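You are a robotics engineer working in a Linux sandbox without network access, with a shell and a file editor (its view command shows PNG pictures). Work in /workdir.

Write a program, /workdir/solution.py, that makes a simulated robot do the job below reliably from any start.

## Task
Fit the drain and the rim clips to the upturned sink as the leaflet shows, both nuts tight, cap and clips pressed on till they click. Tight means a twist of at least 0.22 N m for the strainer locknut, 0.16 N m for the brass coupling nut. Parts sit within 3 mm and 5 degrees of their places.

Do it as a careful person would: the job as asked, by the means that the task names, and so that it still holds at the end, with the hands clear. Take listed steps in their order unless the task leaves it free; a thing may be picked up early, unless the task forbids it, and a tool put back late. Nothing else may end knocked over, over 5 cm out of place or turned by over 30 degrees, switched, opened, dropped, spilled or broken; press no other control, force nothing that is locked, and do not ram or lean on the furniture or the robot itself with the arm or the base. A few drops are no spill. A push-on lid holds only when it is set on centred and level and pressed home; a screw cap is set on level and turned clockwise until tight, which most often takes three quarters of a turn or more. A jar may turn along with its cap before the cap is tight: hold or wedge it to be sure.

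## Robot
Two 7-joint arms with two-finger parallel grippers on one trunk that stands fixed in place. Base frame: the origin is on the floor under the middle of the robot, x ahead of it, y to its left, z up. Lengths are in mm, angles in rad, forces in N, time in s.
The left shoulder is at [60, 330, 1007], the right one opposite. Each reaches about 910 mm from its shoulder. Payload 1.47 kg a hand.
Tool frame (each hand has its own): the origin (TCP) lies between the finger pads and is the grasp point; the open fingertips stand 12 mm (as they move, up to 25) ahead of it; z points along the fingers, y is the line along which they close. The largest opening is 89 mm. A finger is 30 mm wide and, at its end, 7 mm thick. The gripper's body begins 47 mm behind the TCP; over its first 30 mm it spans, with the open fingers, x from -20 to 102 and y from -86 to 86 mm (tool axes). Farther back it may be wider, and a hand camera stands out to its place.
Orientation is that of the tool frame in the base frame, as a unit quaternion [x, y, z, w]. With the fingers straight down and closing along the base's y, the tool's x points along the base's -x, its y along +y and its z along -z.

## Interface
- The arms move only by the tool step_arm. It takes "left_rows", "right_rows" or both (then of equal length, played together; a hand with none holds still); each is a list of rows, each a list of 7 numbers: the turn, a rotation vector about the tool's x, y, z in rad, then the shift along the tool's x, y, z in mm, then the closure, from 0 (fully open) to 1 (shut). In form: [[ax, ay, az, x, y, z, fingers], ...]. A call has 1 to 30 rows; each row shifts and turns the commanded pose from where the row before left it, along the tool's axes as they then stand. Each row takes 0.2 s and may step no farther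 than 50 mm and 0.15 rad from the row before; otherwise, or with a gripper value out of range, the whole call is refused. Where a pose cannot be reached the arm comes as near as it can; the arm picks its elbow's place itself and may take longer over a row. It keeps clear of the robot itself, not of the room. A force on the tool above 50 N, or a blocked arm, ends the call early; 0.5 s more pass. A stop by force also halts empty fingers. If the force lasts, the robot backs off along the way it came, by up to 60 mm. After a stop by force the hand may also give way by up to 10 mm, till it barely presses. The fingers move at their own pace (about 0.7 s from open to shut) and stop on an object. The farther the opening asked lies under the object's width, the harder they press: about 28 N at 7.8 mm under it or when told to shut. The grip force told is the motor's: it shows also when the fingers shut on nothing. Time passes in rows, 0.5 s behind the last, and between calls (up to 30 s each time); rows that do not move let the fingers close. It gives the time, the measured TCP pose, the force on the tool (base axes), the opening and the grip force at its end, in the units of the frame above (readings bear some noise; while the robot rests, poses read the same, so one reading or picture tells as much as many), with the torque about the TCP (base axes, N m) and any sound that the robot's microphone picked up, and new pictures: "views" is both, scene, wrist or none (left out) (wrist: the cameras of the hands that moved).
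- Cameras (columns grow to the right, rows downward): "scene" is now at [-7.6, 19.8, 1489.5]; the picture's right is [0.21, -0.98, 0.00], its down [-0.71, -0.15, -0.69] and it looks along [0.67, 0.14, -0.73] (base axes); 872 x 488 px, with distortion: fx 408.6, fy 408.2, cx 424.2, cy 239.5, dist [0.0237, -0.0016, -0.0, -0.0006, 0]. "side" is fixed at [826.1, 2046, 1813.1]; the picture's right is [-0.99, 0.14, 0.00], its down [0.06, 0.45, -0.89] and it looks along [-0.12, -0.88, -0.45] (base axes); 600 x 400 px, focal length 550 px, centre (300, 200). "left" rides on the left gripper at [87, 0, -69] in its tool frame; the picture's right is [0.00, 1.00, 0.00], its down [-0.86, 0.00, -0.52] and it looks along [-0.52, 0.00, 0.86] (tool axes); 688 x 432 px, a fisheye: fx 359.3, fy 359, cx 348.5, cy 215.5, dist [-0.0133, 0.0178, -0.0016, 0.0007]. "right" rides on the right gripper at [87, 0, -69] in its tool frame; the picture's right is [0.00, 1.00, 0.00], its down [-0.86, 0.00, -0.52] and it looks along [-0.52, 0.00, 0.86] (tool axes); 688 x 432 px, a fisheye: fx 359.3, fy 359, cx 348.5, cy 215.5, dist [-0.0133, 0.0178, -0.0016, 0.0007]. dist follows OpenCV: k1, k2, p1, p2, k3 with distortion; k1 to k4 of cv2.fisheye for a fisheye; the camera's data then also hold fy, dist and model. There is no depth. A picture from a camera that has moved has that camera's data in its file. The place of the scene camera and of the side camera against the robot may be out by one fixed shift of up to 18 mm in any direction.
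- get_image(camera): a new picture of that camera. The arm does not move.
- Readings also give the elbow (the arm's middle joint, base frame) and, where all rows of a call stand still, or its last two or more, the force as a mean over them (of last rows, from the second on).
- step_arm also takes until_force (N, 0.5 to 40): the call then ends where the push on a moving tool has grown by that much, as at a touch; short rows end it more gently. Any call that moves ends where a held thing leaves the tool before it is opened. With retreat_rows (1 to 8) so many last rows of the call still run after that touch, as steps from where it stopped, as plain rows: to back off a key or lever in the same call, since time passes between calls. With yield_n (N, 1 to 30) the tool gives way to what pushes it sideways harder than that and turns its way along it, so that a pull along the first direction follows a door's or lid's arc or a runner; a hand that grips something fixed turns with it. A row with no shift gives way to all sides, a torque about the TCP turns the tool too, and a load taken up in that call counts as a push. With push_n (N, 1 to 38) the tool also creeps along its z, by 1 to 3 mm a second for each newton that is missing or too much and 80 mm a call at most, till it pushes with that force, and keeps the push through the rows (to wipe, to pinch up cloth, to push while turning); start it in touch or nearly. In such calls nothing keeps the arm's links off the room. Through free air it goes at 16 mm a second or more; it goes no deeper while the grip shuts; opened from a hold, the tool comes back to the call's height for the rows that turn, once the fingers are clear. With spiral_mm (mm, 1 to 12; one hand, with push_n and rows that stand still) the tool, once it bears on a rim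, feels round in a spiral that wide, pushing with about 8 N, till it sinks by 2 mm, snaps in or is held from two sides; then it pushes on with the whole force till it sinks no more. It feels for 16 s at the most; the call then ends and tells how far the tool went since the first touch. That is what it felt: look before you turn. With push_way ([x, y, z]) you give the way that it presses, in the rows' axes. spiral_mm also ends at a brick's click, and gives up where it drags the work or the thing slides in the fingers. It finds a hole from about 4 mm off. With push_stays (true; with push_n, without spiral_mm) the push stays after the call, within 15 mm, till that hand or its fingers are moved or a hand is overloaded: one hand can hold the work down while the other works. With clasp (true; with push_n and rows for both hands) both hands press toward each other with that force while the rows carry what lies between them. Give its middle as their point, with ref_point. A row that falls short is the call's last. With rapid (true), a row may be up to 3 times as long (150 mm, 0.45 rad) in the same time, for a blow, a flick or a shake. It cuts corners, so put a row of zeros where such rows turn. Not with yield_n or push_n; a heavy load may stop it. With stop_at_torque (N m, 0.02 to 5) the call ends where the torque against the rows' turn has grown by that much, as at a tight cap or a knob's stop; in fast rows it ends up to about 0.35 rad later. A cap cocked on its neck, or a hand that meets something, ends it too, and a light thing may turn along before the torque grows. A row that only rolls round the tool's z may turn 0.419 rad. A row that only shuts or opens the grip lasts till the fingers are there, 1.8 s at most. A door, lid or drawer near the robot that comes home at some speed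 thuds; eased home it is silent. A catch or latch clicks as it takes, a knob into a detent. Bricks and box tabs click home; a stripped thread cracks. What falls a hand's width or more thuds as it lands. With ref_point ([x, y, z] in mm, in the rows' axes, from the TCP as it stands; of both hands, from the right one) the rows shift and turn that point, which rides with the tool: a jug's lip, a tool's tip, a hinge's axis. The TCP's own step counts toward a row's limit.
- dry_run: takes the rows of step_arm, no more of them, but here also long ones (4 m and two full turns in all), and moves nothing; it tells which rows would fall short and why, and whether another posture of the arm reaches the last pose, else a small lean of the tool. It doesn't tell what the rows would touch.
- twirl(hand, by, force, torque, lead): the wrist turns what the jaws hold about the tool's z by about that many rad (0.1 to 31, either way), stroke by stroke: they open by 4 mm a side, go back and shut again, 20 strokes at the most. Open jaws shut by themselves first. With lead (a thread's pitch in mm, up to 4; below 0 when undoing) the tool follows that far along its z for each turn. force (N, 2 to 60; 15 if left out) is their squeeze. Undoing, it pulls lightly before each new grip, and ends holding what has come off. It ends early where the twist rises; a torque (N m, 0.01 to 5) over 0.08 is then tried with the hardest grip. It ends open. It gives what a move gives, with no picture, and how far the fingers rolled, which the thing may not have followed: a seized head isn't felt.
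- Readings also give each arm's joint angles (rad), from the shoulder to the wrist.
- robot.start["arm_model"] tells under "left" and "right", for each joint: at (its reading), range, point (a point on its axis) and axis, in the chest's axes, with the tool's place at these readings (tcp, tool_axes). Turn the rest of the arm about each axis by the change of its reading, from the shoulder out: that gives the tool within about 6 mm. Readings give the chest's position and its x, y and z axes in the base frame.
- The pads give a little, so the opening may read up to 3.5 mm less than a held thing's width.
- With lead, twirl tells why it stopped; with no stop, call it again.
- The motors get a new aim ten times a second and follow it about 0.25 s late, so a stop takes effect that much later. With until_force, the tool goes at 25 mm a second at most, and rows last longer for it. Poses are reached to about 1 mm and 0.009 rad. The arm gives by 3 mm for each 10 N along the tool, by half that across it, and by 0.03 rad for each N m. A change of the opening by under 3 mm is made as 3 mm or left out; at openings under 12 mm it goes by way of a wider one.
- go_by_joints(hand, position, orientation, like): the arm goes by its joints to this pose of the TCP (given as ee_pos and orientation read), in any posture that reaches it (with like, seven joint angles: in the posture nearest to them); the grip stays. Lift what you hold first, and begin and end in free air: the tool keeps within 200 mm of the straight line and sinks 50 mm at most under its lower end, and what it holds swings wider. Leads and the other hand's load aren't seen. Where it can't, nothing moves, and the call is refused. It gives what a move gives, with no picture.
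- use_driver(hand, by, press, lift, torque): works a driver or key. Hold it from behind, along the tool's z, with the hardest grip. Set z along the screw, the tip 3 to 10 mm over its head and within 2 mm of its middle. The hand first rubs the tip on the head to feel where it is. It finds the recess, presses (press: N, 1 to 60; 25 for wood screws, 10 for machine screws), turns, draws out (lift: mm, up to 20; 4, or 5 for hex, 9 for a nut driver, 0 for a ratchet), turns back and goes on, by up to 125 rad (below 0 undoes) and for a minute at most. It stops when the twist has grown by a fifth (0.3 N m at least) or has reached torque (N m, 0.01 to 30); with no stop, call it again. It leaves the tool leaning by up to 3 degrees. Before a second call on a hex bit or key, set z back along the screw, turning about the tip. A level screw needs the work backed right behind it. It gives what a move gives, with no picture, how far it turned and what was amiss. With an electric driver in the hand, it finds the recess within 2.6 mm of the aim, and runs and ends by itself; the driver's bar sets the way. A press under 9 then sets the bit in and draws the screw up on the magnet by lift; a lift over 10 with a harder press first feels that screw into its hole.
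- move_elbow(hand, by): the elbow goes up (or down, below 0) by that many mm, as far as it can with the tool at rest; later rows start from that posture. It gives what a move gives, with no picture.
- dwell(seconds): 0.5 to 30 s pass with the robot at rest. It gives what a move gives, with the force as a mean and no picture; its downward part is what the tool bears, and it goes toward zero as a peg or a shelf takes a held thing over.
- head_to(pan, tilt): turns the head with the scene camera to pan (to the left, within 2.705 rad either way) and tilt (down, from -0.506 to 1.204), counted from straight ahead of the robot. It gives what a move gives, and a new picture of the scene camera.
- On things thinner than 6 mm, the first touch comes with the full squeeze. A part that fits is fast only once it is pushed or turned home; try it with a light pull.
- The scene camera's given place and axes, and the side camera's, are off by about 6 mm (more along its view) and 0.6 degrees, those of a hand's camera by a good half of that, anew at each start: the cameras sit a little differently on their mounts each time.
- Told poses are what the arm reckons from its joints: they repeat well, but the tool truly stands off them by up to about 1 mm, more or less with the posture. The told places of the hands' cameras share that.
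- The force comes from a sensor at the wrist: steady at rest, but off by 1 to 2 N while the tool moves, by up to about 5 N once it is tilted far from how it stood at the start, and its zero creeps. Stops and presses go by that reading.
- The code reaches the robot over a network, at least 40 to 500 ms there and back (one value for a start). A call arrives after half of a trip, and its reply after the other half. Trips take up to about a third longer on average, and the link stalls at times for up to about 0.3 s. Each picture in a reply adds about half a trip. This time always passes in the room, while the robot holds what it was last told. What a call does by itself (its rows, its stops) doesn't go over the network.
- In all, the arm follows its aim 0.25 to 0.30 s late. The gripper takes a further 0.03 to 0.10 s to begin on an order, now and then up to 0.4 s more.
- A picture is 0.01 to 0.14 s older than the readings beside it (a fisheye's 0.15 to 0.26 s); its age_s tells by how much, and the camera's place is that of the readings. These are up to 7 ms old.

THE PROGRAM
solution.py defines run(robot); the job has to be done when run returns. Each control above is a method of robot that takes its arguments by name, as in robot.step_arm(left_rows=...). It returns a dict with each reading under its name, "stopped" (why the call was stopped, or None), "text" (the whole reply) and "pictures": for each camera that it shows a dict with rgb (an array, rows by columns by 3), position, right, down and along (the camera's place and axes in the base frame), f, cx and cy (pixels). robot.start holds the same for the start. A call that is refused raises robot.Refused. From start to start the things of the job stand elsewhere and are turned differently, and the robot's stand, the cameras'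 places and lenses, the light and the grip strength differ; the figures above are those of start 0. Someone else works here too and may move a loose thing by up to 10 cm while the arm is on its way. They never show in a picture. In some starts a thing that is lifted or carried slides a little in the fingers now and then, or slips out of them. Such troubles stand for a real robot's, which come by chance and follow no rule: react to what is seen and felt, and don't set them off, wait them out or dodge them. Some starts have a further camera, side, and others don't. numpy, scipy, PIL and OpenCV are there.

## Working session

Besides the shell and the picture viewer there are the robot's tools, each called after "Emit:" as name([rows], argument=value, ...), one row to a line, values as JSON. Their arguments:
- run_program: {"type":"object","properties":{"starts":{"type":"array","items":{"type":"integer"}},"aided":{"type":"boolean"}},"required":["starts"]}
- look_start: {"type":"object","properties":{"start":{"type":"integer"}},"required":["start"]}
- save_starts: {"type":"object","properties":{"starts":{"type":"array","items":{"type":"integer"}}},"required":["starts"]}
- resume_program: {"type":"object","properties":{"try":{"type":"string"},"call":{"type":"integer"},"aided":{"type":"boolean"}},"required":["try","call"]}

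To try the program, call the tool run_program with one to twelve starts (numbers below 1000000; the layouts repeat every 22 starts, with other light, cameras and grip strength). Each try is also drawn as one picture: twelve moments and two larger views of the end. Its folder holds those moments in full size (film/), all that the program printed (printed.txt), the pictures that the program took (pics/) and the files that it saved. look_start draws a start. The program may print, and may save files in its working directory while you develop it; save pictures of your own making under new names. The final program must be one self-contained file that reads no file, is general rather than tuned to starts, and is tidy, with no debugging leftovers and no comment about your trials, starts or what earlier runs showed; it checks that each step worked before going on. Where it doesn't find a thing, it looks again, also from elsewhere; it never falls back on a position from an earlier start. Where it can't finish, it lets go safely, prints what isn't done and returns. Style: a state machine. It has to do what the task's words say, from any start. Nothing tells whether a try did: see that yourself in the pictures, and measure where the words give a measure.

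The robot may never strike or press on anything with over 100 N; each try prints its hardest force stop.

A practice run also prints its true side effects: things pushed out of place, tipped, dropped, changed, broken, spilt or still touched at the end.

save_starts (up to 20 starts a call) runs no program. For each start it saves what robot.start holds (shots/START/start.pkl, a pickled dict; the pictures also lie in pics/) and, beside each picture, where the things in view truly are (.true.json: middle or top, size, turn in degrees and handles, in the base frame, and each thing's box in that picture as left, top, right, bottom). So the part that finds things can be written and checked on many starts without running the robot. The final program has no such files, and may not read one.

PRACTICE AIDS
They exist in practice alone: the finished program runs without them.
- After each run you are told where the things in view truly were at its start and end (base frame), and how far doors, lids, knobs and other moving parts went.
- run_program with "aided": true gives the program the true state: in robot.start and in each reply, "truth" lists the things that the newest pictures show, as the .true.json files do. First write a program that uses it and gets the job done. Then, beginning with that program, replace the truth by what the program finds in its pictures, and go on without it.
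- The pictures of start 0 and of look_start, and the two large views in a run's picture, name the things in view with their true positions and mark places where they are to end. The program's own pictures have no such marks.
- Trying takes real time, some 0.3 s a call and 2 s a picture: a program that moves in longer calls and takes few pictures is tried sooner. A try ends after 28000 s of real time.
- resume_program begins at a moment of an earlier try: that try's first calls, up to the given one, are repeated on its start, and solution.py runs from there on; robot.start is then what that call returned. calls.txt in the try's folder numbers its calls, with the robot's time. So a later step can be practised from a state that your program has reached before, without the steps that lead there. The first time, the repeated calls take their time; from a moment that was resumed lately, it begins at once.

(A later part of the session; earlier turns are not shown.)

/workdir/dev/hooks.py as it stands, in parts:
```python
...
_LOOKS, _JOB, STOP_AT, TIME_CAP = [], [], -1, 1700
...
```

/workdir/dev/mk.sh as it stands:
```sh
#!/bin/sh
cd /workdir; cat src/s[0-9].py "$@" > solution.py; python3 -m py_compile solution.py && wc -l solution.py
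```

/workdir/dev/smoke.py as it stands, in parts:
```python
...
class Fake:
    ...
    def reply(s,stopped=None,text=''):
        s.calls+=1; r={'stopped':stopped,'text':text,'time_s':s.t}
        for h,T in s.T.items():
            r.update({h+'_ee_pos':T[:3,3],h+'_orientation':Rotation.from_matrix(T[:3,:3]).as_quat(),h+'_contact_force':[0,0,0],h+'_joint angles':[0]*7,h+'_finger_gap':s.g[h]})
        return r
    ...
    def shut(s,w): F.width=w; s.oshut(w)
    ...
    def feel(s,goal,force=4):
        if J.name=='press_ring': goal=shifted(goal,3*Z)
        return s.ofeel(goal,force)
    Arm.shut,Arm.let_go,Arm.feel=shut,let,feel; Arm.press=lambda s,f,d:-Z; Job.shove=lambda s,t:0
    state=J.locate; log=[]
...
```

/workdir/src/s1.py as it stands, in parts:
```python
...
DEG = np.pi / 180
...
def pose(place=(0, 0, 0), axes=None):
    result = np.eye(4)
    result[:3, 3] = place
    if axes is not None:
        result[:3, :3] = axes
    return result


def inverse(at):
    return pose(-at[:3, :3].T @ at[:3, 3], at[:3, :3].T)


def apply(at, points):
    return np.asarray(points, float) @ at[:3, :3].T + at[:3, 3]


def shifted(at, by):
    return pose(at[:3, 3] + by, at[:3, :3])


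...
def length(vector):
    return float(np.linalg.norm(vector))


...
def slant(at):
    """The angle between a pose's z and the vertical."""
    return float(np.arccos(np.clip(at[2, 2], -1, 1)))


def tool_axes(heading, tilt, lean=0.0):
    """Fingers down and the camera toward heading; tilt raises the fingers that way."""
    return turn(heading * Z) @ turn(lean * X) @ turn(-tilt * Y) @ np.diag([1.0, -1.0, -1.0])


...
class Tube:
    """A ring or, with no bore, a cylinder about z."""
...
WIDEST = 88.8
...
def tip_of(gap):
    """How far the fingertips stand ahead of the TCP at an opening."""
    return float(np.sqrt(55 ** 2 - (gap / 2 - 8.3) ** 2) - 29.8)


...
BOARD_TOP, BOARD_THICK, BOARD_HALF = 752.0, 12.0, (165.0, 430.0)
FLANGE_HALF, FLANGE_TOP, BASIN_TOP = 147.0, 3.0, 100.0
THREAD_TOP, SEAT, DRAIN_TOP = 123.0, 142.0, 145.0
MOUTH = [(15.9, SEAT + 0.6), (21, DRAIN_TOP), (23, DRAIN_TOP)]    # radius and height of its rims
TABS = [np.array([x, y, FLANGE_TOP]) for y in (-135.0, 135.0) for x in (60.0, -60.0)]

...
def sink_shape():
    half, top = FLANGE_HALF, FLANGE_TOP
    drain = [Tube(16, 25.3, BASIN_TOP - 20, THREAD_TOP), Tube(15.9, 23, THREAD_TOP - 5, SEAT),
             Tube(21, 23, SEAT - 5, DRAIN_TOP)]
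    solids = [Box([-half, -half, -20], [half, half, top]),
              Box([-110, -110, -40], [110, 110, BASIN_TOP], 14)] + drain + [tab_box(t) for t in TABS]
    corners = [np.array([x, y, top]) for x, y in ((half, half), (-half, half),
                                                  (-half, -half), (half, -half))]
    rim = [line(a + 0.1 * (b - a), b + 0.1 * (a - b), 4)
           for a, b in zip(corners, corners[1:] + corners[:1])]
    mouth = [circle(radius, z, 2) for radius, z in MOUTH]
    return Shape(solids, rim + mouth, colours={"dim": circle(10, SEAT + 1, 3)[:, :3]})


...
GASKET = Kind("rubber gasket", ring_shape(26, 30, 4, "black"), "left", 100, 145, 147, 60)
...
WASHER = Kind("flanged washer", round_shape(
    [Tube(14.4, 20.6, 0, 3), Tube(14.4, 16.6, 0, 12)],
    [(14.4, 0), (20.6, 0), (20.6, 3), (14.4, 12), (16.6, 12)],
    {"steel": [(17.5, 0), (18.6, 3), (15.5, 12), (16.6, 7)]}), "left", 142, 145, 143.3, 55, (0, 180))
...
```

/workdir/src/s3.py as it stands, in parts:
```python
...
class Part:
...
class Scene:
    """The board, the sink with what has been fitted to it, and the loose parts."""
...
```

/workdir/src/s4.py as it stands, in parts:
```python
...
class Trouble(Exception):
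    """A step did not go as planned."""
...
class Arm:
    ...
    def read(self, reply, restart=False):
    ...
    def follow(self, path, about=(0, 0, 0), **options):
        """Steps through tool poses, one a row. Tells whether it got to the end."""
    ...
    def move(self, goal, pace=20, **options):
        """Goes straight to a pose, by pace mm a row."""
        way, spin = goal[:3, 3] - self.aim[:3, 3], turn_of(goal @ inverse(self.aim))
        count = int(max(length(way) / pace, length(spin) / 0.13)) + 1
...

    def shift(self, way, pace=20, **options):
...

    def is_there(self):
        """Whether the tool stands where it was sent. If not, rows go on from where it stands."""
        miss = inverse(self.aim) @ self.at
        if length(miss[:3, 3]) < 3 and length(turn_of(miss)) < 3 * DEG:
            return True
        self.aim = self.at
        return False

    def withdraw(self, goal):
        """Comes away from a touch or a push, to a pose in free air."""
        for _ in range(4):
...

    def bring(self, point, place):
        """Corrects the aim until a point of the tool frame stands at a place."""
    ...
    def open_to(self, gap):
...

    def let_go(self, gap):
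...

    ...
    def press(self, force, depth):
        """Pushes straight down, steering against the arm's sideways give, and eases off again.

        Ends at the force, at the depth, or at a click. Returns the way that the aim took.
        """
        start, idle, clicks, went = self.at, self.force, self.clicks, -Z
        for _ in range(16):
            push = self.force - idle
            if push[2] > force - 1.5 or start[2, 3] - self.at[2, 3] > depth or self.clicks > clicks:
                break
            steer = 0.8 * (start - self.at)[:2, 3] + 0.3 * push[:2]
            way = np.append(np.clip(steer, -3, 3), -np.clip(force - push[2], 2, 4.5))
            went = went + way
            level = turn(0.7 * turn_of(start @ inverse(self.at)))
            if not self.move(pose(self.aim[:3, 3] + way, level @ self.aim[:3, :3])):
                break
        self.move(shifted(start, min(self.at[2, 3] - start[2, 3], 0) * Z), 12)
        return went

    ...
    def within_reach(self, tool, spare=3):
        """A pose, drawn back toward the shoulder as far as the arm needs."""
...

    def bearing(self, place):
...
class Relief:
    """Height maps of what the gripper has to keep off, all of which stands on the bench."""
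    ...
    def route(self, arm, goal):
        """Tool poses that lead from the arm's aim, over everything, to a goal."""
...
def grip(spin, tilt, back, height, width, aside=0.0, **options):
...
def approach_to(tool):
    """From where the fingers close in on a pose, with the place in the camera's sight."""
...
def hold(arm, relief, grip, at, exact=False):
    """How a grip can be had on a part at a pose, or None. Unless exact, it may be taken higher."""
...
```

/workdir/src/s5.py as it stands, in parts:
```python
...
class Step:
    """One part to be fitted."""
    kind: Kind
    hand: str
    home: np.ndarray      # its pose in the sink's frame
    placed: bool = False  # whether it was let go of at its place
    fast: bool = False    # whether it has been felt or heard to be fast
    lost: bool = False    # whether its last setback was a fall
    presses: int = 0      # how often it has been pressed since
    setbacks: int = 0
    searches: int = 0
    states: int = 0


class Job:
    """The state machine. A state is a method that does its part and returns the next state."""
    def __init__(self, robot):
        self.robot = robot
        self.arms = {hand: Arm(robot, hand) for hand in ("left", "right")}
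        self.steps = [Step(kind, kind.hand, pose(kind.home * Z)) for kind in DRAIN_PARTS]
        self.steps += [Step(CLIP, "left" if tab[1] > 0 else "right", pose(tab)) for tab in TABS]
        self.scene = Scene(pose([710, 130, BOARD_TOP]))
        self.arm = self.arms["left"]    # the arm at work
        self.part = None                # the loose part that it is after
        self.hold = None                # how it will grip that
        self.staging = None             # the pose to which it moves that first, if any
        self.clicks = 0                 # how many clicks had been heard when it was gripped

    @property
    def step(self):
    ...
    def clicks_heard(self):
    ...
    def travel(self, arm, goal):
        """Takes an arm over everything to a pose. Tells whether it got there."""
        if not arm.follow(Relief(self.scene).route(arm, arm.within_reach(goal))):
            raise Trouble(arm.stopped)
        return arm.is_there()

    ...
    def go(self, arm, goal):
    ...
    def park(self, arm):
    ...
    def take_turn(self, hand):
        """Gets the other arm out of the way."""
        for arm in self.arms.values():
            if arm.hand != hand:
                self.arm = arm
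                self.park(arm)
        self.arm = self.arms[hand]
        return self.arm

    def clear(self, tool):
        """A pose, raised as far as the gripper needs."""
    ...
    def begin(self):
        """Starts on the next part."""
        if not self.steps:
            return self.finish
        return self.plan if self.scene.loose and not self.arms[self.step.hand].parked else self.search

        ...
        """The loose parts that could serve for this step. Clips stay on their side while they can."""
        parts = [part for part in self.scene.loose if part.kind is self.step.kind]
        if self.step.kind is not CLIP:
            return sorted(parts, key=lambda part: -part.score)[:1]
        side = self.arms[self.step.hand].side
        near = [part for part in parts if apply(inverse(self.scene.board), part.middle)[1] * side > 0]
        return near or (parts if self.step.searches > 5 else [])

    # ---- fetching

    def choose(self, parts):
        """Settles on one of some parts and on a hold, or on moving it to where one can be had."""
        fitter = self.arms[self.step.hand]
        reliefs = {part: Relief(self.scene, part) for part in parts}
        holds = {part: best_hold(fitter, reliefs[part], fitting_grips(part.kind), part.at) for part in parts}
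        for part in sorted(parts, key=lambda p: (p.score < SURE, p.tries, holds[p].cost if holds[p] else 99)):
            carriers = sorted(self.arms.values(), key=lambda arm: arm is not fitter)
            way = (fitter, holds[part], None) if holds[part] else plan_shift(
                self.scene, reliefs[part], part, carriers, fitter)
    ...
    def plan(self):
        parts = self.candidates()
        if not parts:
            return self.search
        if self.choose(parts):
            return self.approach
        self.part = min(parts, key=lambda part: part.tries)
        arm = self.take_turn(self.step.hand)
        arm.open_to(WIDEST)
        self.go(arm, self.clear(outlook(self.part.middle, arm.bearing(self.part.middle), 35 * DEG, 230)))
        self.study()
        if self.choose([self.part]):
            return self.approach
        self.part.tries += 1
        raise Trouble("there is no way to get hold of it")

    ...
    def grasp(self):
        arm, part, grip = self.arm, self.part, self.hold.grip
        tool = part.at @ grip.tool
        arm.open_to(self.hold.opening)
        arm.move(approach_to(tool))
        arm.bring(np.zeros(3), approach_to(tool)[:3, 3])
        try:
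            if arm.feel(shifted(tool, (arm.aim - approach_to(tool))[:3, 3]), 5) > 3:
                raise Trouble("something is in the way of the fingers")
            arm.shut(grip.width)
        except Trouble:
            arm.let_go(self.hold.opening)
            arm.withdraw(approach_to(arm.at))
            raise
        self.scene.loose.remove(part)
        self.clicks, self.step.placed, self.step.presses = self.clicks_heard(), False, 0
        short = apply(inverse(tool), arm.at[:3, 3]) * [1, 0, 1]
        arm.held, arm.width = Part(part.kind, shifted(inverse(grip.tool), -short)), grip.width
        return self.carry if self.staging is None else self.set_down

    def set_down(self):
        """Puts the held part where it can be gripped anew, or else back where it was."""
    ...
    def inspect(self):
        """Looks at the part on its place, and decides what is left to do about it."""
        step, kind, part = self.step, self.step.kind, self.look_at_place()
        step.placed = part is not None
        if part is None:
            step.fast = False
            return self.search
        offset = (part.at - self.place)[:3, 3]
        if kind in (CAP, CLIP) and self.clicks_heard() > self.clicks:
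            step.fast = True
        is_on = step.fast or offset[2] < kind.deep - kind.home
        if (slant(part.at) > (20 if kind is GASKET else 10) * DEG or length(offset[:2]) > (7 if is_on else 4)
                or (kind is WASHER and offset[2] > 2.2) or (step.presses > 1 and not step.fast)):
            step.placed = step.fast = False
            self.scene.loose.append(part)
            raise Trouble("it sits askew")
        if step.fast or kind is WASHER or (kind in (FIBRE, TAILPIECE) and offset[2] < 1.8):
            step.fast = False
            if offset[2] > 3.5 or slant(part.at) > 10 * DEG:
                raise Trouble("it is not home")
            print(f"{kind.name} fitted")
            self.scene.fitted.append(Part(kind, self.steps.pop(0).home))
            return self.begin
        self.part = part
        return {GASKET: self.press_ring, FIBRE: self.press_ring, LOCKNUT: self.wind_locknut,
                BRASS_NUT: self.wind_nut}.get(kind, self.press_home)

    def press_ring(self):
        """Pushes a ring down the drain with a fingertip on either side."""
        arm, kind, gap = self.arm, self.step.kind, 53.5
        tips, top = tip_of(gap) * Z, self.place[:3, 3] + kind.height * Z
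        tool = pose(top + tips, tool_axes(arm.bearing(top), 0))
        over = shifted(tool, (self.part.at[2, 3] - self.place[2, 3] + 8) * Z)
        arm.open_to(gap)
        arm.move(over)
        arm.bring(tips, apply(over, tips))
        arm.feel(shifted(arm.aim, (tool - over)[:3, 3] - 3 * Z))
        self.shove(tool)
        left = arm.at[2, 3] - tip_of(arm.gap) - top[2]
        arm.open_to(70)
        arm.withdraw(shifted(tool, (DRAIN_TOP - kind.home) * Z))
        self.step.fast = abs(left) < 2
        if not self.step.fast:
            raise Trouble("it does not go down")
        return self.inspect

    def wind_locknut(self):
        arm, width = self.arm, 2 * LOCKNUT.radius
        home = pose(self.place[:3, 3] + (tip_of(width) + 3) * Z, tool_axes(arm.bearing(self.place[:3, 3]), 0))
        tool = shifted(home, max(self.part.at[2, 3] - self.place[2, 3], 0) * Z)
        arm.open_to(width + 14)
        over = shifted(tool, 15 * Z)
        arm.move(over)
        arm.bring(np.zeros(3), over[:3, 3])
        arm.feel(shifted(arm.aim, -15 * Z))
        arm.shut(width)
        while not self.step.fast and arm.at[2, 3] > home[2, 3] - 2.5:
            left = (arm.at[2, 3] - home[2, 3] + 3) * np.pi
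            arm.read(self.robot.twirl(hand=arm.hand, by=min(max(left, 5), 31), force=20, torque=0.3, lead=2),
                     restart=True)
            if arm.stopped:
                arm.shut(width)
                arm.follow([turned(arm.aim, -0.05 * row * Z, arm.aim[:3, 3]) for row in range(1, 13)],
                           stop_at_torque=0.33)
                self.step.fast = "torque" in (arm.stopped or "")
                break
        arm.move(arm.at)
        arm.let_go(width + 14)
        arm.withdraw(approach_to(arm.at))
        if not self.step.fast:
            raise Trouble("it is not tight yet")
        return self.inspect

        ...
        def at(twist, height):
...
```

```bash
cd /workdir && for s in 1 2 4 5 7 8 9 13 18 27 35 40; do echo "== $s: $(grep -a -E "^SUM|!!" runs/018_start$s/printed.txt | tr '\n' '|' | cut -c1-250)"; done; for s in 1 8 18 9; do echo == $s; grep -a -E "^ +[RABCDE] |^SUM|on_place|   press" runs/018_start$s/printed.txt | cut -c1-110 | head -24; done
```

```text
== 1: !! rubber gasket, grasp: the fingers did not get hold of it|SUM V 2 rest 0.2 max gap,f,t [53.2 16.4 35.3]|
== 2: SUM V 3 rest 0.4 max gap,f,t [52.4 17.4 17.8]|
== 4: SUM V 0 rest 0.3 max gap,f,t [52.9 17.7 12.1]|
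== 5: SUM V 3 rest 0.8 max gap,f,t [52.  16.4 19.6]|
== 7: SUM V 1 rest -0.8 max gap,f,t [54.  20.5 56.4]|
== 8: !! rubber gasket, grasp: the fingers did not get hold of it|!! rubber gasket, grasp: the fingers did not get hold of it|SUM V 0 rest -0.8 max gap,f,t [53.1 16.1 42.9]|
== 9: SUM V 2 rest 12.3 max gap,f,t [53.1 17.  24.1]|SUM V 2 rest 0.4 max gap,f,t [53.1 19.1 38.8]|
== 13: SUM V 2 rest -0.1 max gap,f,t [54.4 13.4 14.5]|
== 18: SUM V 0 rest 1.5 max gap,f,t [56.5 28.6 39.3]|
== 27: SUM V 3 rest 0.4 max gap,f,t [52.5 16.3 27.6]|
== 35: SUM V 1 rest 0.0 max gap,f,t [53.2 29.6 39.7]|
== 40: SUM V 0 rest -0.1 max gap,f,t [53.2 17.6  5.7]|
== 1
   on_place rubber gasket [710.1 131.  869.7] sl 6 sc 0.76 err [-0.9 -0.  -2.3] tilt 15
     A [-0.2  0.4] h 137.5 f [0.  0.  0.1] t [0. 0. 0.] gap 60.4
     B [-0.3  0.2] h 135.2 f [-0.1 -0.3 -0.3] t [2.1 3.5 0. ] gap 46.7
     C [ 0.4 -0.4] h 127.2 f [-0.2 -0.2  0. ] t [-2.   3.7 -2. ] gap 46.4
     R [ 0.8 -0.4] h 126.8 f [-0.9 -0.  -3.4] t [-7.5 -4.   1. ] gap 46.7
     R [0.6 0.4] h 126.2 f [ 1.5  0.3 -6.8] t [-24.2  -7.2  -4. ] gap 47.7
     R [1.  0.7] h 125.8 f [ -4.1   0.9 -12.4] t [-34.7 -17.6   0. ] gap 48.5
     R [ 0.6 -0.2] h 123.4 f [ -2.9   1.  -13.4] t [-20.7  -9.3  -6. ] gap 48.1
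     R [ 0.5 -0.2] h 123.4 f [ -1.7   1.4 -16.4] t [-35.3  -5.9  -9. ] gap 48.1
     R [ 0.1 -0.1] h 124.1 f [-0.2 -0.2  0.2] t [-1.   3.5 -1. ] gap 47.1
   press 16 5.2 [ -2.4   1.5 -20.7] [710.1 130.1 899.1] clicks 0
     D [ 0.1 -0. ] h 124.9 f [ 0.1 -0.  -0.2] t [-1.   0.3  0. ] gap 52.1
     R [ 0.2 -0.5] h 122.8 f [-0.7 -0.5 -2.4] t [-8.2 -2.7  1. ] gap 52.4
     R [0.5 0.7] h 120.5 f [-2.1  0.3 -5.9] t [-10.5 -10.4   1. ] gap 52.4
     R [ 0.3 -0.3] h 117.8 f [-0.7  0.  -7.7] t [-2.5 -1.3  0. ] gap 52.8
     R [ 0.3 -0.2] h 115.1 f [ 1.8  0.1 -7.8] t [-0.9 10.7  0. ] gap 52.8
     R [ 0.6 -0.3] h 110.9 f [-0.7  0.1 -9.3] t [-4.  -2.9  0. ] gap 52.8
     R [ 0.7 -0.1] h 107.0 f [-0.5  0.3 -9.1] t [ 2.5  1.3 -2. ] gap 52.8
     R [0.1 0.3] h 103.9 f [  0.6   0.2 -10.8] t [ 4.7  1.7 -2. ] gap 53.2
     R [-0. -0.] h 104.2 f [ 0.3 -0.3 -0.6] t [-2.4  6.  -2. ] gap 52.1
   press 32 19.9 [ -2.7   0.3 -32.5] [710.  130.  878.5] clicks 0
SUM V 2 rest 0.2 max gap,f,t [53.2 16.4 35.3]
   on_place rubber gasket [709.8 130.8 854.2] sl 2 sc 0.81 err [-0.2  0.8  0.2] tilt 0
== 8
   on_place rubber gasket [708.6  78.3 866.4] sl 7 sc 0.67 err [-1.4  0.3 -6.6] tilt 16
     A [ 0.7 -0.3] h 138.0 f [-0.1  0.  -0.3] t [0. 0. 0.] gap 60.0
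     B [ 0.7 -0.2] h 135.6 f [-0.2  0.1 -0.2] t [0.4 0.9 0. ] gap 46.8
     C [ 1.5 -0.5] h 127.6 f [ 0.1  1.3 -0.4] t [ 9.5 -0.4  0. ] gap 47.1
     R [ 1.5 -0.6] h 126.3 f [-1.3  1.  -3.5] t [10.8 -5.2 -2. ] gap 47.7
     R [ 1.3 -0.6] h 125.9 f [-0.5  0.6 -7.8] t [21.2 -6.  -2. ] gap 48.0
     R [ 1.4 -1.1] h 125.6 f [ -2.9   0.8 -12.2] t [ 33.  -11.6  -4. ] gap 48.9
     R [ 1.1 -1.4] h 125.3 f [ -2.    0.3 -16.1] t [ 42.9 -11.1  -4. ] gap 49.5
     R [ 1.4 -0.8] h 126.2 f [ 0.   1.5 -1.4] t [13.8 -3.2  3. ] gap 47.7
   press 16 5.6 [ -1.2   0.2 -18.7] [712.   79.7 901.2] clicks 0
     D [ 1.1 -1.1] h 126.1 f [-0.1  0.3  0.4] t [ 3.2 -0.1  0. ] gap 51.6
     R [ 1.6 -1.5] h 125.1 f [-0.5  0.2 -3.3] t [ 9.  -4.5 -2. ] gap 51.9
     R [ 1.5 -1.5] h 124.9 f [-1.9 -0.7 -8.9] t [14.8 -8.9 -2. ] gap 52.5
     R [ 1.6 -2. ] h 124.7 f [ -0.8  -0.7 -12.8] t [26.1 -4.7  0. ] gap 53.1
     R [ 0.9 -1.1] h 120.7 f [ -2.3  -0.8 -14.1] t [-5.9 -4.2 -4. ] gap 52.8
     R [ 0.2 -1. ] h 111.8 f [ 0.2 -0.6 -7.8] t [7.5 5.7 1. ] gap 52.8
     R [ 0.8 -0.9] h 107.3 f [-0.2 -0.2 -8.5] t [6.2 5.1 1. ] gap 52.5
     R [ 0.6 -0.9] h 103.0 f [-3.2  0.1 -9.2] t [11.6 -3.4  0. ] gap 52.5
     R [ 0.7 -0.4] h 103.2 f [-0.6  1.1 -1.1] t [ 6.5  2.9 -2. ] gap 51.6
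   press 32 21.1 [ -1.7   0.5 -32.5] [711.2  79.6 877.5] clicks 0
SUM V 0 rest -0.8 max gap,f,t [53.1 16.1 42.9]
   on_place rubber gasket [710.4  79.2 853.5] sl 2 sc 0.74 err [ 0.4  0.2 -0.5] tilt 0
== 18
   on_place rubber gasket [710.8 130.1 879.7] sl 6 sc 0.81 err [-0.2  0.1  0.7] tilt 7
     A [ 0.1 -0.1] h 137.4 f [-0.3 -0.1 -0.4] t [0. 0. 0.] gap 60.1
     B [ 0.1 -0.1] h 135.0 f [-0.1  0.1 -0.2] t [ 2.6 -5.   0. ] gap 46.8
     C [0.7 0.6] h 128.6 f [ 0.7 -0.5 -0.8] t [ 2.1 -6.9  2. ] gap 47.2
     R [ 0.6 -0. ] h 127.9 f [-2.  -0.5 -6.2] t [ 22.3 -19.4  -4. ] gap 47.7
     R [ 0.6 -0.4] h 127.8 f [ -3.   -1.5 -11.2] t [ 28.5 -29.7   0. ] gap 48.1
     R [ 0.5 -0.5] h 127.6 f [ -0.8  -2.4 -14.4] t [ 23.1 -27.    3. ] gap 48.3
     R [ 0.5 -0.5] h 127.6 f [ -1.7  -2.2 -17.6] t [ 20.9 -27.3   3. ] gap 48.7
     R [0.5 0.1] h 128.2 f [ 0.7 -0.4 -1. ] t [10.6 -6.4  1. ] gap 46.0
   press 16 6.6 [ -2.3  -0.7 -16.9] [709.8 130.  903.4] clicks 0
     D [0.5 0.1] h 129.1 f [ 0.   0.  -0.2] t [ 1.7 -4.7  1. ] gap 52.1
     R [0.8 0.2] h 128.2 f [-1.2  0.2 -3.6] t [ 11.  -11.8  -3. ] gap 52.5
     R [ 0.6 -0.9] h 127.8 f [-1.4 -0.8 -8.1] t [  8.2 -14.   -1. ] gap 52.5
     R [ 0.5 -0.7] h 127.6 f [ -3.8  -1.2 -13.2] t [ 15.1 -22.4   1. ] gap 53.1
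     R [ 0.4 -0.7] h 127.4 f [ -2.8  -1.6 -17.3] t [ 10.  -21.9 -13. ] gap 53.5
     R [ 0.7 -1.7] h 126.9 f [ -1.9  -2.4 -21.4] t [ 19.3 -25.8   3. ] gap 54.4
     R [ 0.9 -1.7] h 125.6 f [ -3.3  -3.3 -25.6] t [ 17.6 -37.9   1. ] gap 55.2
     R [ 0.5 -2.2] h 124.9 f [ -1.3  -4.1 -28.6] t [ 39.3 -28.8   0. ] gap 56.5
     R [-1.   0.7] h 106.5 f [  3.2  -2.5 -11.9] t [11.3  2.8  5. ] gap 52.1
     R [-0.3 -0. ] h 104.5 f [ -3.8  -2.1 -16.6] t [17.2 -5.3  3. ] gap 53.1
     R [0.9 0.5] h 105.5 f [-0.2  0.1 -0.7] t [ 3.6 -5.3  0. ] gap 51.7
   press 32 24.1 [ -3.8  -0.6 -40.6] [710.1 129.5 879.8] clicks 0
SUM V 0 rest 1.5 max gap,f,t [56.5 28.6 39.3]
   on_place rubber gasket [709.5 129.4 855.8] sl 1 sc 0.82 err [-0.5  0.4  1.8] tilt 0
== 9
   on_place rubber gasket [710.   80.3 875.3] sl 1 sc 0.75 err [ 0.   0.3 -0.7] tilt 0
     A [ 0.1 -0.5] h 137.0 f [-0.1 -0.2 -0.3] t [0. 0. 0.] gap 60.1
     B [-0.2 -0.3] h 135.1 f [ 0.   0.3 -0.1] t [ 1.7 -3.9  1. ] gap 46.8
     C [-0.3 -0.3] h 126.2 f [-0.8 -0.  -0.8] t [ 3.2 -0.1 -1. ] gap 46.8
     R [-0.2 -0.3] h 126.2 f [-2.5 -0.  -6.1] t [ 2.7 -9.6 -2. ] gap 47.2
     R [ 0.  -0.1] h 124.9 f [-1.1 -0.1 -8.9] t [ 0.4 -4.5 -6. ] gap 47.7
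     R [0.4 0.1] h 124.5 f [ -3.8   0.1 -14. ] t [-7.3 -7.9  2. ] gap 47.7
     R [0.1 0.2] h 122.7 f [ -1.1   0.7 -14.4] t [-14.9  -8.2   1. ] gap 50.0
     R [ 0.1 -0. ] h 123.6 f [  0.2  -0.1 -17. ] t [-24.1  -6.8  18. ] gap 48.3
     R [-0.5 -0.2] h 124.8 f [ 0.3  0.5 -0.7] t [0. 0. 3.] gap 46.4
   press 16 4.2 [ -2.4   1.6 -19.7] [710.   79.9 899.9] clicks 0
     D [-0.5 -0.2] h 125.6 f [ 0.3 -0.  -0.2] t [ 4.7 -7.2  1. ] gap 52.1
     R [-0.5 -0.5] h 122.8 f [-0.9 -0.5 -2.6] t [-1.4 -3.7  2. ] gap 52.1
     R [-0.5 -0.1] h 122.5 f [-0.8 -0.6 -7. ] t [1.4 3.7 3. ] gap 52.7
     R [-0.1  0.2] h 121.9 f [ -2.2   0.1 -11.8] t [  3.3 -10.9   0. ] gap 53.1
     R [-0.5 -0.3] h 117.0 f [  0.7  -0.1 -10.7] t [ 1.1 -2.6 -1. ] gap 52.7
     R [-0.2 -0. ] h 116.3 f [ 0.3 -0.6 -1.2] t [-4.2 -2.7  4. ] gap 50.8
     R [-0.3  0. ] h 116.3 f [ 0.3  0.3 -0.3] t [  7.8  -1.9 -45. ] gap 50.8
   press 32 20.6 [ -1.3   0.9 -23.5] [710.1  79.6 890.8] clicks 0
SUM V 2 rest 12.3 max gap,f,t [53.1 17.  24.1]
     A [-0.3  0.5] h 137.1 f [ 0.2  0.  -0.4] t [0. 0. 0.] gap 60.5
     B [-0.  -0.3] h 135.0 f [ 0.  -2.5 -0.7] t [6.7 0.6 0. ] gap 46.8
     C [-0.1 -0.5] h 124.2 f [ 0.  -1.3 -4.5] t [10.3  4.6  0. ] gap 47.2
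     R [-0.2 -0.4] h 123.7 f [ 0.6 -3.8 -9.1] t [ 3.3  3.  -4. ] gap 47.7
```

```bash
cd /workdir && for s in 1 8; do echo == $s; grep -a -B9 -A3 -E "^!!" runs/018_start$s/printed.txt | cut -c1-150 | head -44; done; grep -a -h "shut 8.5" runs/01[378]*/printed.txt | awk '{print $3}' | sort -n | tr '\n' ' '
```

```text
== 1
   look 1 l [ 617.8  397.4 1025.9] 0/31/0 q [-0.5  0.1  0.5 -0.2]
   survey rubber [589.3 346. ] 0.91; fibre  [588.8 438. ] 0.94; locknu [684.3 346. ] 0.83; flange [684.2 438. ] 0.72; rim cl [668.1 541.2] 0.80; rim c
14 plan
14 approach left 0/0/0 w 8.5 c 0.0 
   look 2 l [589.5 320.1 845.8] 0/0/0 q [-0.5  0.2  0.8 -0.2]
   study rubber gasket [589.3 345.3 762.1] sl 0 sc 0.83 err [-0.7  0.3  0.1] tilt 0
34 grasp
   feel left 0.0 [590.1 320.1 786.7] f [-0.1 -0.2  0. ]  
   > 43.3  stopped in row 1 (left hand): the held thing left the tool; the commanded pose is now the measured one
!! rubber gasket, grasp: the fingers did not get hold of it
47 recover
50 plan
50 approach left 0/0/0 w 8.5 c 0.0 
== 8
   look 1 l [ 615.3  349.8 1026. ] 0/31/0 q [-0.6 -0.1  0.5  0. ]
   survey rubber [590.1 294.7] 0.89; fibre  [589.8 386.6] 0.93; locknu [684.9 294.7] 0.83; flange [685.  386.4] 0.68; rim cl [703.2 451. ] 0.76; rim c
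13 plan
13 approach left 2/0/0 w 8.5 c 0.0 
   look 2 l [589.5 319.9 846. ] 2/0/0 q [-0.6  0.3  0.9 -0.1]
   study rubber gasket [590.3 295.  761.9] sl 0 sc 0.82 err [ 0.3  0.  -0.1] tilt 0
32 grasp
   feel left 0.0 [589.6 321.5 785.9] f [-0.1 -0.3  0.1]  
   > 39.4  stopped in row 1 (left hand): the held thing left the tool; the commanded pose is now the measured one
!! rubber gasket, grasp: the fingers did not get hold of it
42 recover
45 plan
45 approach left 2/0/0 w 8.5 c 0.0 
   look 3 l [590.  320.4 844.7] 1/0/0 q [-0.6  0.3  0.9 -0.2]
   study rubber gasket [599.  301.  761.1] sl 14 sc 0.84 err [-0.  -0.   0.1] tilt 13
   look 4 l [614.6 287.2 846.4] 18/-11/-9 q [-0.5  0.5  1.2  0. ]
   study rubber gasket [598.5 301.  760.8] sl 13 sc 0.84 err [-0.5  0.  -0.2] tilt 13
50 grasp
   feel left 0.0 [609.  282.  788.7] f [ 0.  -0.1  0.2]  
!! rubber gasket, grasp: the fingers did not get hold of it
60 recover
63 plan
63 approach left 19/-9/-9 w 8.5 c 0.6 
7.6 8.0 8.0 8.2 8.3 8.3 8.3 8.3 8.3 8.3 8.3 8.4 8.4 8.4 8.4 8.4 8.4 8.4 8.4 8.4 8.4 8.4 8.4 8.4 8.4 8.4 8.4 8.4 8.4 8.4 8.4 8.5 8.5 
```

```bash
cd /workdir && for f in runs/01[378]*/printed.txt; do awk -v f=$f '/ grasp$/{g=1;next} g&&/feel left/{z=$0; g=2; next} g==2{ if ($0 ~ /shut 8.5/ || $0 ~ /gasket/ || $0 ~ /left the tool/) print substr(f,6,12), substr(z,18,22), substr($0,1,50); g=0}' $f; done | sort -k5 | awk '{print}' | cut -c1-100; grep -a -l -i "gasket" dev/e*.py; grep -n -i "gasket" dev/e[1-9].py | cut -c1-160 | head -20
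```

```text
018_start5/p [590.1 368.5 786. ] f     shut 8.5 8.3
018_start8/p [589.6 321.5 785.9] f     > 39.4  stopped in row 1 (left hand): the held 
018_start1/p [590.1 320.1 786.7] f     > 43.3  stopped in row 1 (left hand): the held 
018_start1/p [562.9 357.7 787.2] f     shut 8.5 7.6
013_start18/ [588.6 319.9 786.1] f     shut 8.5 8.0
013_start7/p [644.6 133.2 877.5] f     shut 8.5 8.0
013_start0/p [588.6 318.  785.2] f     shut 8.5 8.2
013_start5/p [589.9 369.1 785.5] f     shut 8.5 8.3
017_start27/ [590.6 368.6 785.5] f     shut 8.5 8.3
017_start4/p [590.3 318.8 785.4] f     shut 8.5 8.3
017_start5/p [589.6 369.7 785.7] f     shut 8.5 8.3
018_start27/ [589.5 369.3 785.4] f     shut 8.5 8.3
018_start4/p [588.9 371.1 785.4] f     shut 8.5 8.3
013_start1/p [589.4 319.5 785.8] f     shut 8.5 8.4
013_start13/ [590.3 321.9 785.3] f     shut 8.5 8.4
013_start3/p [590.2 320.2 785.8] f     shut 8.5 8.4
013_start7/p [588.3 320.6 785.9] f     shut 8.5 8.4
013_start8/p [589.6 321.  785.1] f     shut 8.5 8.4
017_start1/p [589.8 319.6 785.1] f     shut 8.5 8.4
017_start13/ [590.6 322.3 785.5] f     shut 8.5 8.4
017_start18/ [591.2 318.5 785.8] f     shut 8.5 8.4
017_start2/p [589.  370.4 785.3] f     shut 8.5 8.4
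017_start40/ [588.7 370.4 785.4] f     shut 8.5 8.4
017_start7/p [587.9 372.1 785.4] f     shut 8.5 8.4
017_start8/p [589.2 320.3 785.6] f     shut 8.5 8.4
017_start9/p [589.9 320.7 785.5] f     shut 8.5 8.4
018_start13/ [590.9 321.6 785.2] f     shut 8.5 8.4
018_start18/ [590.1 370.8 786.1] f     shut 8.5 8.4
018_start2/p [589.4 370.6 785.5] f     shut 8.5 8.4
018_start40/ [589.1 370.6 785.5] f     shut 8.5 8.4
018_start7/p [588.8 372.  785.3] f     shut 8.5 8.4
018_start8/p [609.3 283.6 788.1] f     shut 8.5 8.4
018_start9/p [589.6 320.7 785.6] f     shut 8.5 8.4
017_start35/ [589.7 320.1 786.5] f     shut 8.5 8.5
018_start35/ [589.5 320.7 785.8] f     shut 8.5 8.5
013_start0/p [589.2 318.4 786.2] f  !! rubber gasket, grasp: the fingers did not get h
018_start8/p [609.  282.  788.7] f  !! rubber gasket, grasp: the fingers did not get h
dev/e12.py
dev/e3.py
dev/e4.py
dev/e5.py
dev/e6.py
dev/e7.py
dev/e9.py
dev/e3.py:16:    carry('gasket',(589.6,344.3),760,60,57,4,857.5); leave('gasket',60)
dev/e4.py:7:        L.go([*xy,797],T,step=4); B.snap(L,'lift%d'%g); truth(L.rep,'gasket')
dev/e4.py:8:        t=[o for o in L.rep['truth'] if 'gasket' in o['name']] if isinstance(L.rep['truth'],list) else []
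dev/e4.py:11:    L.go([*xy,940],T,step=15); L.go([*dr,940],T,step=30); L.go([*dr,920],T); B.snap(L,'over'); truth(L.rep,'gasket')
dev/e4.py:12:    L.go([*dr,900],T,step=4,until_force=3); B.snap(L,'on'); truth(L.rep,'gasket')
dev/e4.py:13:    B.hold(L,1,clo(72)); B.snap(L,'open'); truth(L.rep,'gasket')
dev/e5.py:13:        L.go([*xy,797],T,step=4); B.snap(L,'lift%d'%g); truth(L.rep,'gasket')
dev/e5.py:14:        t=[o for o in L.rep['truth'] if 'gasket' in o['name']]
dev/e5.py:17:    L.go([*xy,940],T,step=15); L.go([*dr,940],T,step=30); L.go([*dr,920],T); B.snap(L,'over'); truth(L.rep,'gasket')
dev/e5.py:18:    L.go([*dr,905],T,step=4,until_force=3); B.snap(L,'on'); truth(L.rep,'gasket')
dev/e5.py:19:    B.hold(L,1,clo(72)); B.snap(L,'open'); truth(L.rep,'gasket')
dev/e6.py:12:def gasket(B,cy,mode):
dev/e6.py:19:    L.go(c+off+Z*6,T,step=1.5); B.snap(L,'lift6'); truth(L.rep,'gasket')
dev/e6.py:20:    L.go(c+off+Z*30,T,step=4); B.snap(L,'lift30'); truth(L.rep,'gasket')
dev/e6.py:21:    if find(L.rep,'gasket')['centre'][2]<770: return
dev/e6.py:22:    L.go(c+off+Z*160,T,step=15); L.go(dr+off+Z*160,T,step=20); B.snap(L,'over'); truth(L.rep,'gasket')
dev/e6.py:23:    t=find(L.rep,'gasket'); off[:2]+=dr[:2]-t['centre'][:2]
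dev/e6.py:24:    L.go(dr+off+Z*143,T,step=5); L.go(dr+off+Z*(138 if mode!='across' else 115),T,step=2,until_force=3); B.snap(L,'on'); truth(L.rep,'gasket')
dev/e6.py:25:    B.hold(L,1,clo(g0)); B.snap(L,'open'); truth(L.rep,'gasket')
dev/e6.py:26:    L.go(L.p+Z*25,T); B.snap(L,'left'); truth(L.rep,'gasket')
```

```bash
cd /workdir && python3 - <<'E'
def sub(f,a,b,n=1):
    s=open(f).read(); assert s.count(a)==n,(f,a,s.count(a)); open(f,'w').write(s.replace(a,b))
s5='src/s5.py'; s4='src/s4.py'; s1='src/s1.py'
s=open(s5).read()
i=s.index('    def press_ring(self):'); j=s.index('    def wind_locknut(self):')
s=s[:i]+'''    def press_ring(self):
        """Pushes a ring down with a fingertip on either side, close to the drain so that they don't slip off."""
        step, arm = self.step, self.take_turn(self.step.hand)
        floor = self.scene.sink[:3, 3]
        heading = arm.bearing(floor) + (0, -70, 70)[step.presses % 3] * DEG
        over = pose(floor + (DRAIN_TOP + 5 + tip_of(60)) * Z, tool_axes(heading, 0))
        step.presses += 1

        def height():
            return arm.at[2, 3] - tip_of(arm.gap) - floor[2]
        arm.open_to(60)
        self.go(arm, over)
        arm.bring(np.zeros(3), over[:3, 3])
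        arm.feel(shifted(arm.aim, -14 * Z))
        for width, end in ((NECK, THREAD_TOP + 1), (THREAD, step.kind.home + step.kind.height)):
            arm.let_go(width + 0.8)
            arm.move(arm.at)
            arm.feel(shifted(arm.aim, (end - height() - 1) * Z), 5)
            arm.press(30, height() - end)
            step.fast = height() < end + 2
            if not step.fast:
                break
        arm.let_go(70)
        arm.withdraw(over)
        if not step.fast:
            raise Trouble("it does not go down")
        return self.inspect

'''+s[j:]
open(s5,'w').write(s)
sub(s1,'THREAD_TOP, SEAT, DRAIN_TOP = 123.0, 142.0, 145.0\n','THREAD_TOP, SEAT, DRAIN_TOP = 123.0, 142.0, 145.0\nTHREAD, NECK = 50.6, 46.0    # the drain\'s widths, below and above\n')
sub(s1,'''    drain = [Tube(16, 25.3, BASIN_TOP - 20, THREAD_TOP), Tube(15.9, 23, THREAD_TOP - 5, SEAT),
             Tube(21, 23, SEAT - 5, DRAIN_TOP)]''','''    drain = [Tube(16, THREAD / 2, BASIN_TOP - 20, THREAD_TOP), Tube(15.9, NECK / 2, THREAD_TOP - 5, SEAT),
             Tube(21, NECK / 2, SEAT - 5, DRAIN_TOP)]''')
# press goes on after a false "left the tool"
sub(s4,'''            if not self.move(pose(self.aim[:3, 3] + way, level @ self.aim[:3, :3])):
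                break
''','''            self.move(pose(self.aim[:3, 3] + way, level @ self.aim[:3, :3]))
            if self.was_overloaded():
                break
''')
sub(s4,'''    def is_there(self):''','''    def was_overloaded(self):
        """Whether the last call was stopped by a force or a blocked arm."""
        return bool(self.stopped) and "left the tool" not in self.stopped

    def is_there(self):''')
sub(s4,'for _ in range(16):\n            push','for _ in range(20):\n            push')
# wary travel
sub(s5,'''        if not arm.follow(Relief(self.scene).route(arm, arm.within_reach(goal))):
            raise Trouble(arm.stopped)
''','''        care = {"until_force": 15} if self.wary else {}
        if not arm.follow(Relief(self.scene).route(arm, arm.within_reach(goal)), **care):
            self.wary = self.wary or arm.was_overloaded()
            raise Trouble(arm.stopped)
''')
sub(s5,'''        self.clicks = 0                 # how many clicks had been heard when it was gripped
''','''        self.clicks = 0                 # how many clicks had been heard when it was gripped
        self.wary = False               # whether an arm has met something unseen during this step
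''')
sub(s5,'''        if not self.steps:
            return self.finish
        return self.plan if''','''        self.wary = False
        if not self.steps:
            return self.finish
        return self.plan if''')
sub(s5,'''    presses: int = 0      # how often it has been pressed since
''','''    stuck: bool = False   # whether it would not come off again
    presses: int = 0      # how often it has been pressed since it was gripped
''')
sub(s5,'''        if not parts:
            return self.search
        if self.choose(parts):''','''        if not parts:
            return self.search
        if self.is_round_drain(parts[0]):
            self.scene.loose.remove(parts[0])
            self.step.placed = True
            return self.press_ring
        if self.choose(parts):''')
sub(s5,'''    # ---- fetching

''','''    def is_round_drain(self, part):
        """Whether a part is the gasket and sits round the drain, where it clings."""
        place = apply(inverse(self.scene.sink), part.middle)
        return part.kind is GASKET and length(place[:2]) < 18 and place[2] < DRAIN_TOP - 5

    # ---- fetching

''')
sub(s5,'''        try:
            if arm.feel(shifted(tool, (arm.aim - approach_to(tool))[:3, 3]), 5) > 3:
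                raise Trouble("something is in the way of the fingers")
            arm.shut(grip.width)
        except Trouble:
            arm.let_go(self.hold.opening)
            arm.withdraw(approach_to(arm.at))
            raise
        self.scene.loose.remove(part)
        self.clicks, self.step.placed, self.step.presses = self.clicks_heard(), False, 0
        short = apply(inverse(tool), arm.at[:3, 3]) * [1, 0, 1]
        arm.held, arm.width = Part(part.kind, shifted(inverse(grip.tool), -short)), grip.width
        return self.carry if self.staging is None else self.set_down
''','''        goal = shifted(tool, (arm.aim - approach_to(tool))[:3, 3] - (1.5 if part.kind is GASKET else 0) * Z)
        try:
            if arm.feel(goal, 5) > 3:
                raise Trouble("something is in the way of the fingers")
            arm.shut(grip.width)
        except Trouble:
            arm.let_go(self.hold.opening)
            arm.withdraw(approach_to(arm.at))
            raise
        self.scene.loose.remove(part)
        self.clicks, self.step.placed, self.step.presses = self.clicks_heard(), False, 0
        short = apply(inverse(tool), arm.at[:3, 3]) * [1, 0, 1]
        arm.held, arm.width = Part(part.kind, shifted(inverse(grip.tool), -short)), grip.width
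        return self.lift

    def lift(self):
        """Raises the part gently, so that nothing comes along that it is caught on."""
        arm, start = self.arm, self.arm.at
        if not arm.feel(shifted(start, 20 * Z), 7):
            return self.carry if self.staging is None else self.set_down
        arm.move(start)
        arm.let_go(self.hold.opening)
        arm.withdraw(approach_to(arm.at))
        self.step.placed = self.step.stuck = length((start - self.place)[:2, 3]) < 45
        if not self.step.placed:
            self.part.tries += 1
            self.scene.loose.append(self.part)
        raise Trouble("it is stuck")
''')
sub(s5,'''        if (slant(part.at) > (20 if kind is GASKET else 10) * DEG or length(offset[:2]) > (7 if is_on else 4)
                or (kind is WASHER and offset[2] > 2.2) or (step.presses > 1 and not step.fast)):
            step.placed''','''        askew = (slant(part.at) > 10 * DEG or length(offset[:2]) > (7 if is_on else 4)
                 or (kind is WASHER and offset[2] > 2.2) or (step.presses > 1 and not step.fast))
        if askew and not step.stuck and not self.is_round_drain(part):
            step.placed''')
sub(s5,'''        for arm in self.arms.values():
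            if not arm.parked:
                arm.let_go(min(arm.gap + 12, WIDEST))
            self.park(arm)
''','''        """Lowers what is still held till it rests, lets go, and takes both hands clear."""
        for arm in self.arms.values():
            if arm.held:
                arm.held = None
                arm.feel(shifted(arm.at, (BOARD_TOP - arm.at[2, 3]) * Z), 3)
            if not arm.parked:
                arm.let_go(min(arm.gap + 12, WIDEST))
            self.park(arm)
''')
E
sed -i 's/; Job.shove=lambda s,t:0//' dev/smoke.py
sed -i "s/Arm.press=lambda s,f,d:-Z/Arm.press=lambda s,f,d:-Z/; /if J.name=='press_ring': goal=shifted(goal,3\*Z)/d" dev/smoke.py
python3 dev/smoke.py "[0,5]" | tail -8
cat > dev/e13.py <<'E'

STOP_AT, TIME_CAP = 9, 260
_old_pr = Job.press_ring
def press_ring(self):
    arm = self.arms['left']; floor = self.scene.sink[2, 3]
    t0 = np.array(arm.reply['left_wrist_torque']); old = arm.move
    def say():
        t = 100 * (np.array(arm.reply['left_wrist_torque']) - t0) @ arm.at[:3, :3]
        print('     R', ((arm.at - self.scene.sink)[:3, 3] @ arm.at[:3, :3])[:2], 'h %.1f' % (arm.at[2, 3] - tip_of(arm.gap) - floor), 'f', arm.force @ arm.at[:3, :3], 't', t, 'gap', arm.gap)
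    arm.move = lambda *a, **k: (old(*a, **k), say())[0]
    try: return _old_pr(self)
    finally: del arm.move
Job.press_ring = press_ring
_old_run = Job.run
def _run2(self):
    _old_run(self)
    if int(self.robot.start['pictures']['left']['rgb'].sum()) % 6 == 0:
        arm = self.arms['left']; floor = self.scene.sink[:3, 3]
        over = pose(floor + (DRAIN_TOP + 5 + tip_of(60)) * Z, tool_axes(0, 0)); arm.open_to(60)
        self.go(arm, over); arm.feel(shifted(arm.aim, -20 * Z)); arm.shut(46); a = arm.at; f = arm.force
        for k in range(5):
            arm.shift(5 * Z); print('W', arm.at[2, 3] - a[2, 3], arm.force - f)
        arm.move(a); arm.let_go(60); arm.withdraw(over)
Job.run = _run2
E
dev/mk.sh dev/hooks.py dev/e13.py
```

```text
coupling nut fitted
cap fitted
rim clip fitted
rim clip fitted
rim clip fitted
rim clip fitted
All parts are fitted.
5 sim 667 calls 350 cpu 30
1951 solution.py
```

```bash
cd /workdir && cat > dev/e14.py <<'E'

def run(robot):
    J = Job(robot); _JOB.append(J); J.state_name = 'x'; J.scene = Scene(pose([710, 130, 752])); arm = J.arms['left']; floor = J.scene.sink[:3, 3]
    over = pose(floor + (DRAIN_TOP + 5 + tip_of(60)) * Z, tool_axes(0, 0)); arm.open_to(60)
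    J.go(arm, over); arm.feel(shifted(arm.aim, -20 * Z)); arm.shut(46); a = arm.at; f = arm.force
    print(arm.feel(shifted(a, 20 * Z), 7), arm.at[2, 3] - a[2, 3], arm.force - f, arm.stopped); arm.move(a)
    for k in range(6):
        arm.shift(4 * Z); print('W', arm.at[2, 3] - a[2, 3], arm.force - f)
    arm.move(a, 5); arm.let_go(60); arm.withdraw(over)
E
dev/mk.sh dev/hooks.py dev/e14.py; tail -3 runs/018_start4/calls.txt | cut -c1-150
```

```text
1936 solution.py
44 81.6 s step_arm
45 83.3 s step_arm
46 84.2 s step_arm
```

Emit:
resume_program(try="018_start4", call=46, aided=true)

```text
start 4: the program ran to its end; ended at 100 s after 14 calls; force stops 0; side effects: none; picture: runs/019_start4/film.png
truly, at the start (base frame, mm): rubber drain gasket middle [590.0, 345.0, 762.0], turned -90.0 degrees; fiber friction ring middle [590.0, 437.0, 761.0], turned -90.0 degrees; flanged tailpiece washer middle [685.0, 437.0, 766.0], turned -90.0 degrees; chrome tailpiece middle [685.0, -85.0, 789.0], turned -90.0 degrees; strainer locknut middle [685.0, 345.0, 766.0], turned -90.0 degrees; brass coupling nut middle [761.0, -160.0, 760.0], turned 178.0 degrees; pipe dust cap middle [590.0, -85.0, 760.0], turned -90.0 degrees; sink rim clip middle [594.0, 570.0, 754.0], turned 90.0 degrees; sink rim clip middle [638.0, 537.0, 759.0], turned 108.0 degrees; sink rim clip middle [662.0, -258.0, 759.0], turned -91.0 degrees; sink rim clip middle [781.0, -101.0, 759.0], turned -54.0 degrees; upturned bar sink middle [710.0, 130.0, 824.0], turned -90.0 degrees; sink kit board middle [710.0, 130.0, 750.0], turned -90.0 degrees
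truly, at the end (base frame, mm): rubber drain gasket middle [713.0, 130.0, 857.0], turned -102.0 degrees; fiber friction ring middle [590.0, 437.0, 761.0], turned -90.0 degrees; flanged tailpiece washer middle [685.0, 437.0, 766.0], turned -90.0 degrees; chrome tailpiece middle [685.0, -85.0, 789.0], turned -90.0 degrees; strainer locknut middle [685.0, 345.0, 766.0], turned -90.0 degrees; brass coupling nut middle [761.0, -160.0, 760.0], turned 178.0 degrees; pipe dust cap middle [590.0, -85.0, 760.0], turned -90.0 degrees; sink rim clip middle [594.0, 570.0, 754.0], turned 90.0 degrees; sink rim clip middle [638.0, 537.0, 759.0], turned 107.0 degrees; sink rim clip middle [662.0, -258.0, 759.0], turned -91.0 degrees; sink rim clip middle [781.0, -101.0, 759.0], turned -54.0 degrees; upturned bar sink middle [713.0, 130.0, 828.0], turned -90.0 degrees; sink kit board middle [710.0, 130.0, 750.0], turned -90.0 degrees; sink leaflet middle [1045.0, 143.0, 873.0], turned -102.0 degrees
   feel left 0.0 [710.4 129.6 902.4] f [0.1 0.5 1. ]  
   shut 46 46.4
   feel left 19.9 [709.6 129.6 902.9] f [-1.4  0.8  0.4]  
19.91632496220121 0.10000000000002274 [-1.6 -0.1 -0.3] stopped in row 3 (left hand): the force on the tool changed by as much as was asked; the commanded pose now lies on the row's line, as far along as the tool got
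W 0.3000000000000682 [-1.  -1.3 -7.6]
W 4.5 [ -0.4  -0.3 -11.4]
W 11.800000000000068 [ -0.5  -1.1 -10.9]
W 15.600000000000023 [  0.   -0.6 -11. ]
W 19.700000000000045 [ -0.3  -0.9 -11.1]
W 23.5 [ -0.2  -0.7 -11.1]
```

```bash
cd /workdir && sed -i 's/if not arm.feel(shifted(start, 20 \* Z), 7):/if not arm.feel(shifted(start, 20 * Z), 4.5 if arm.held.kind is CLIP else 7):/' src/s5.py && python3 - <<'E'
s=open('dev/e13.py').read()
s=s[:s.index('_old_run = Job.run')].replace('STOP_AT, TIME_CAP = 9, 260\n','')
open('dev/trace.py','w').write(s)
E
dev/mk.sh dev/hooks.py dev/trace.py
```

```text
1939 solution.py
```

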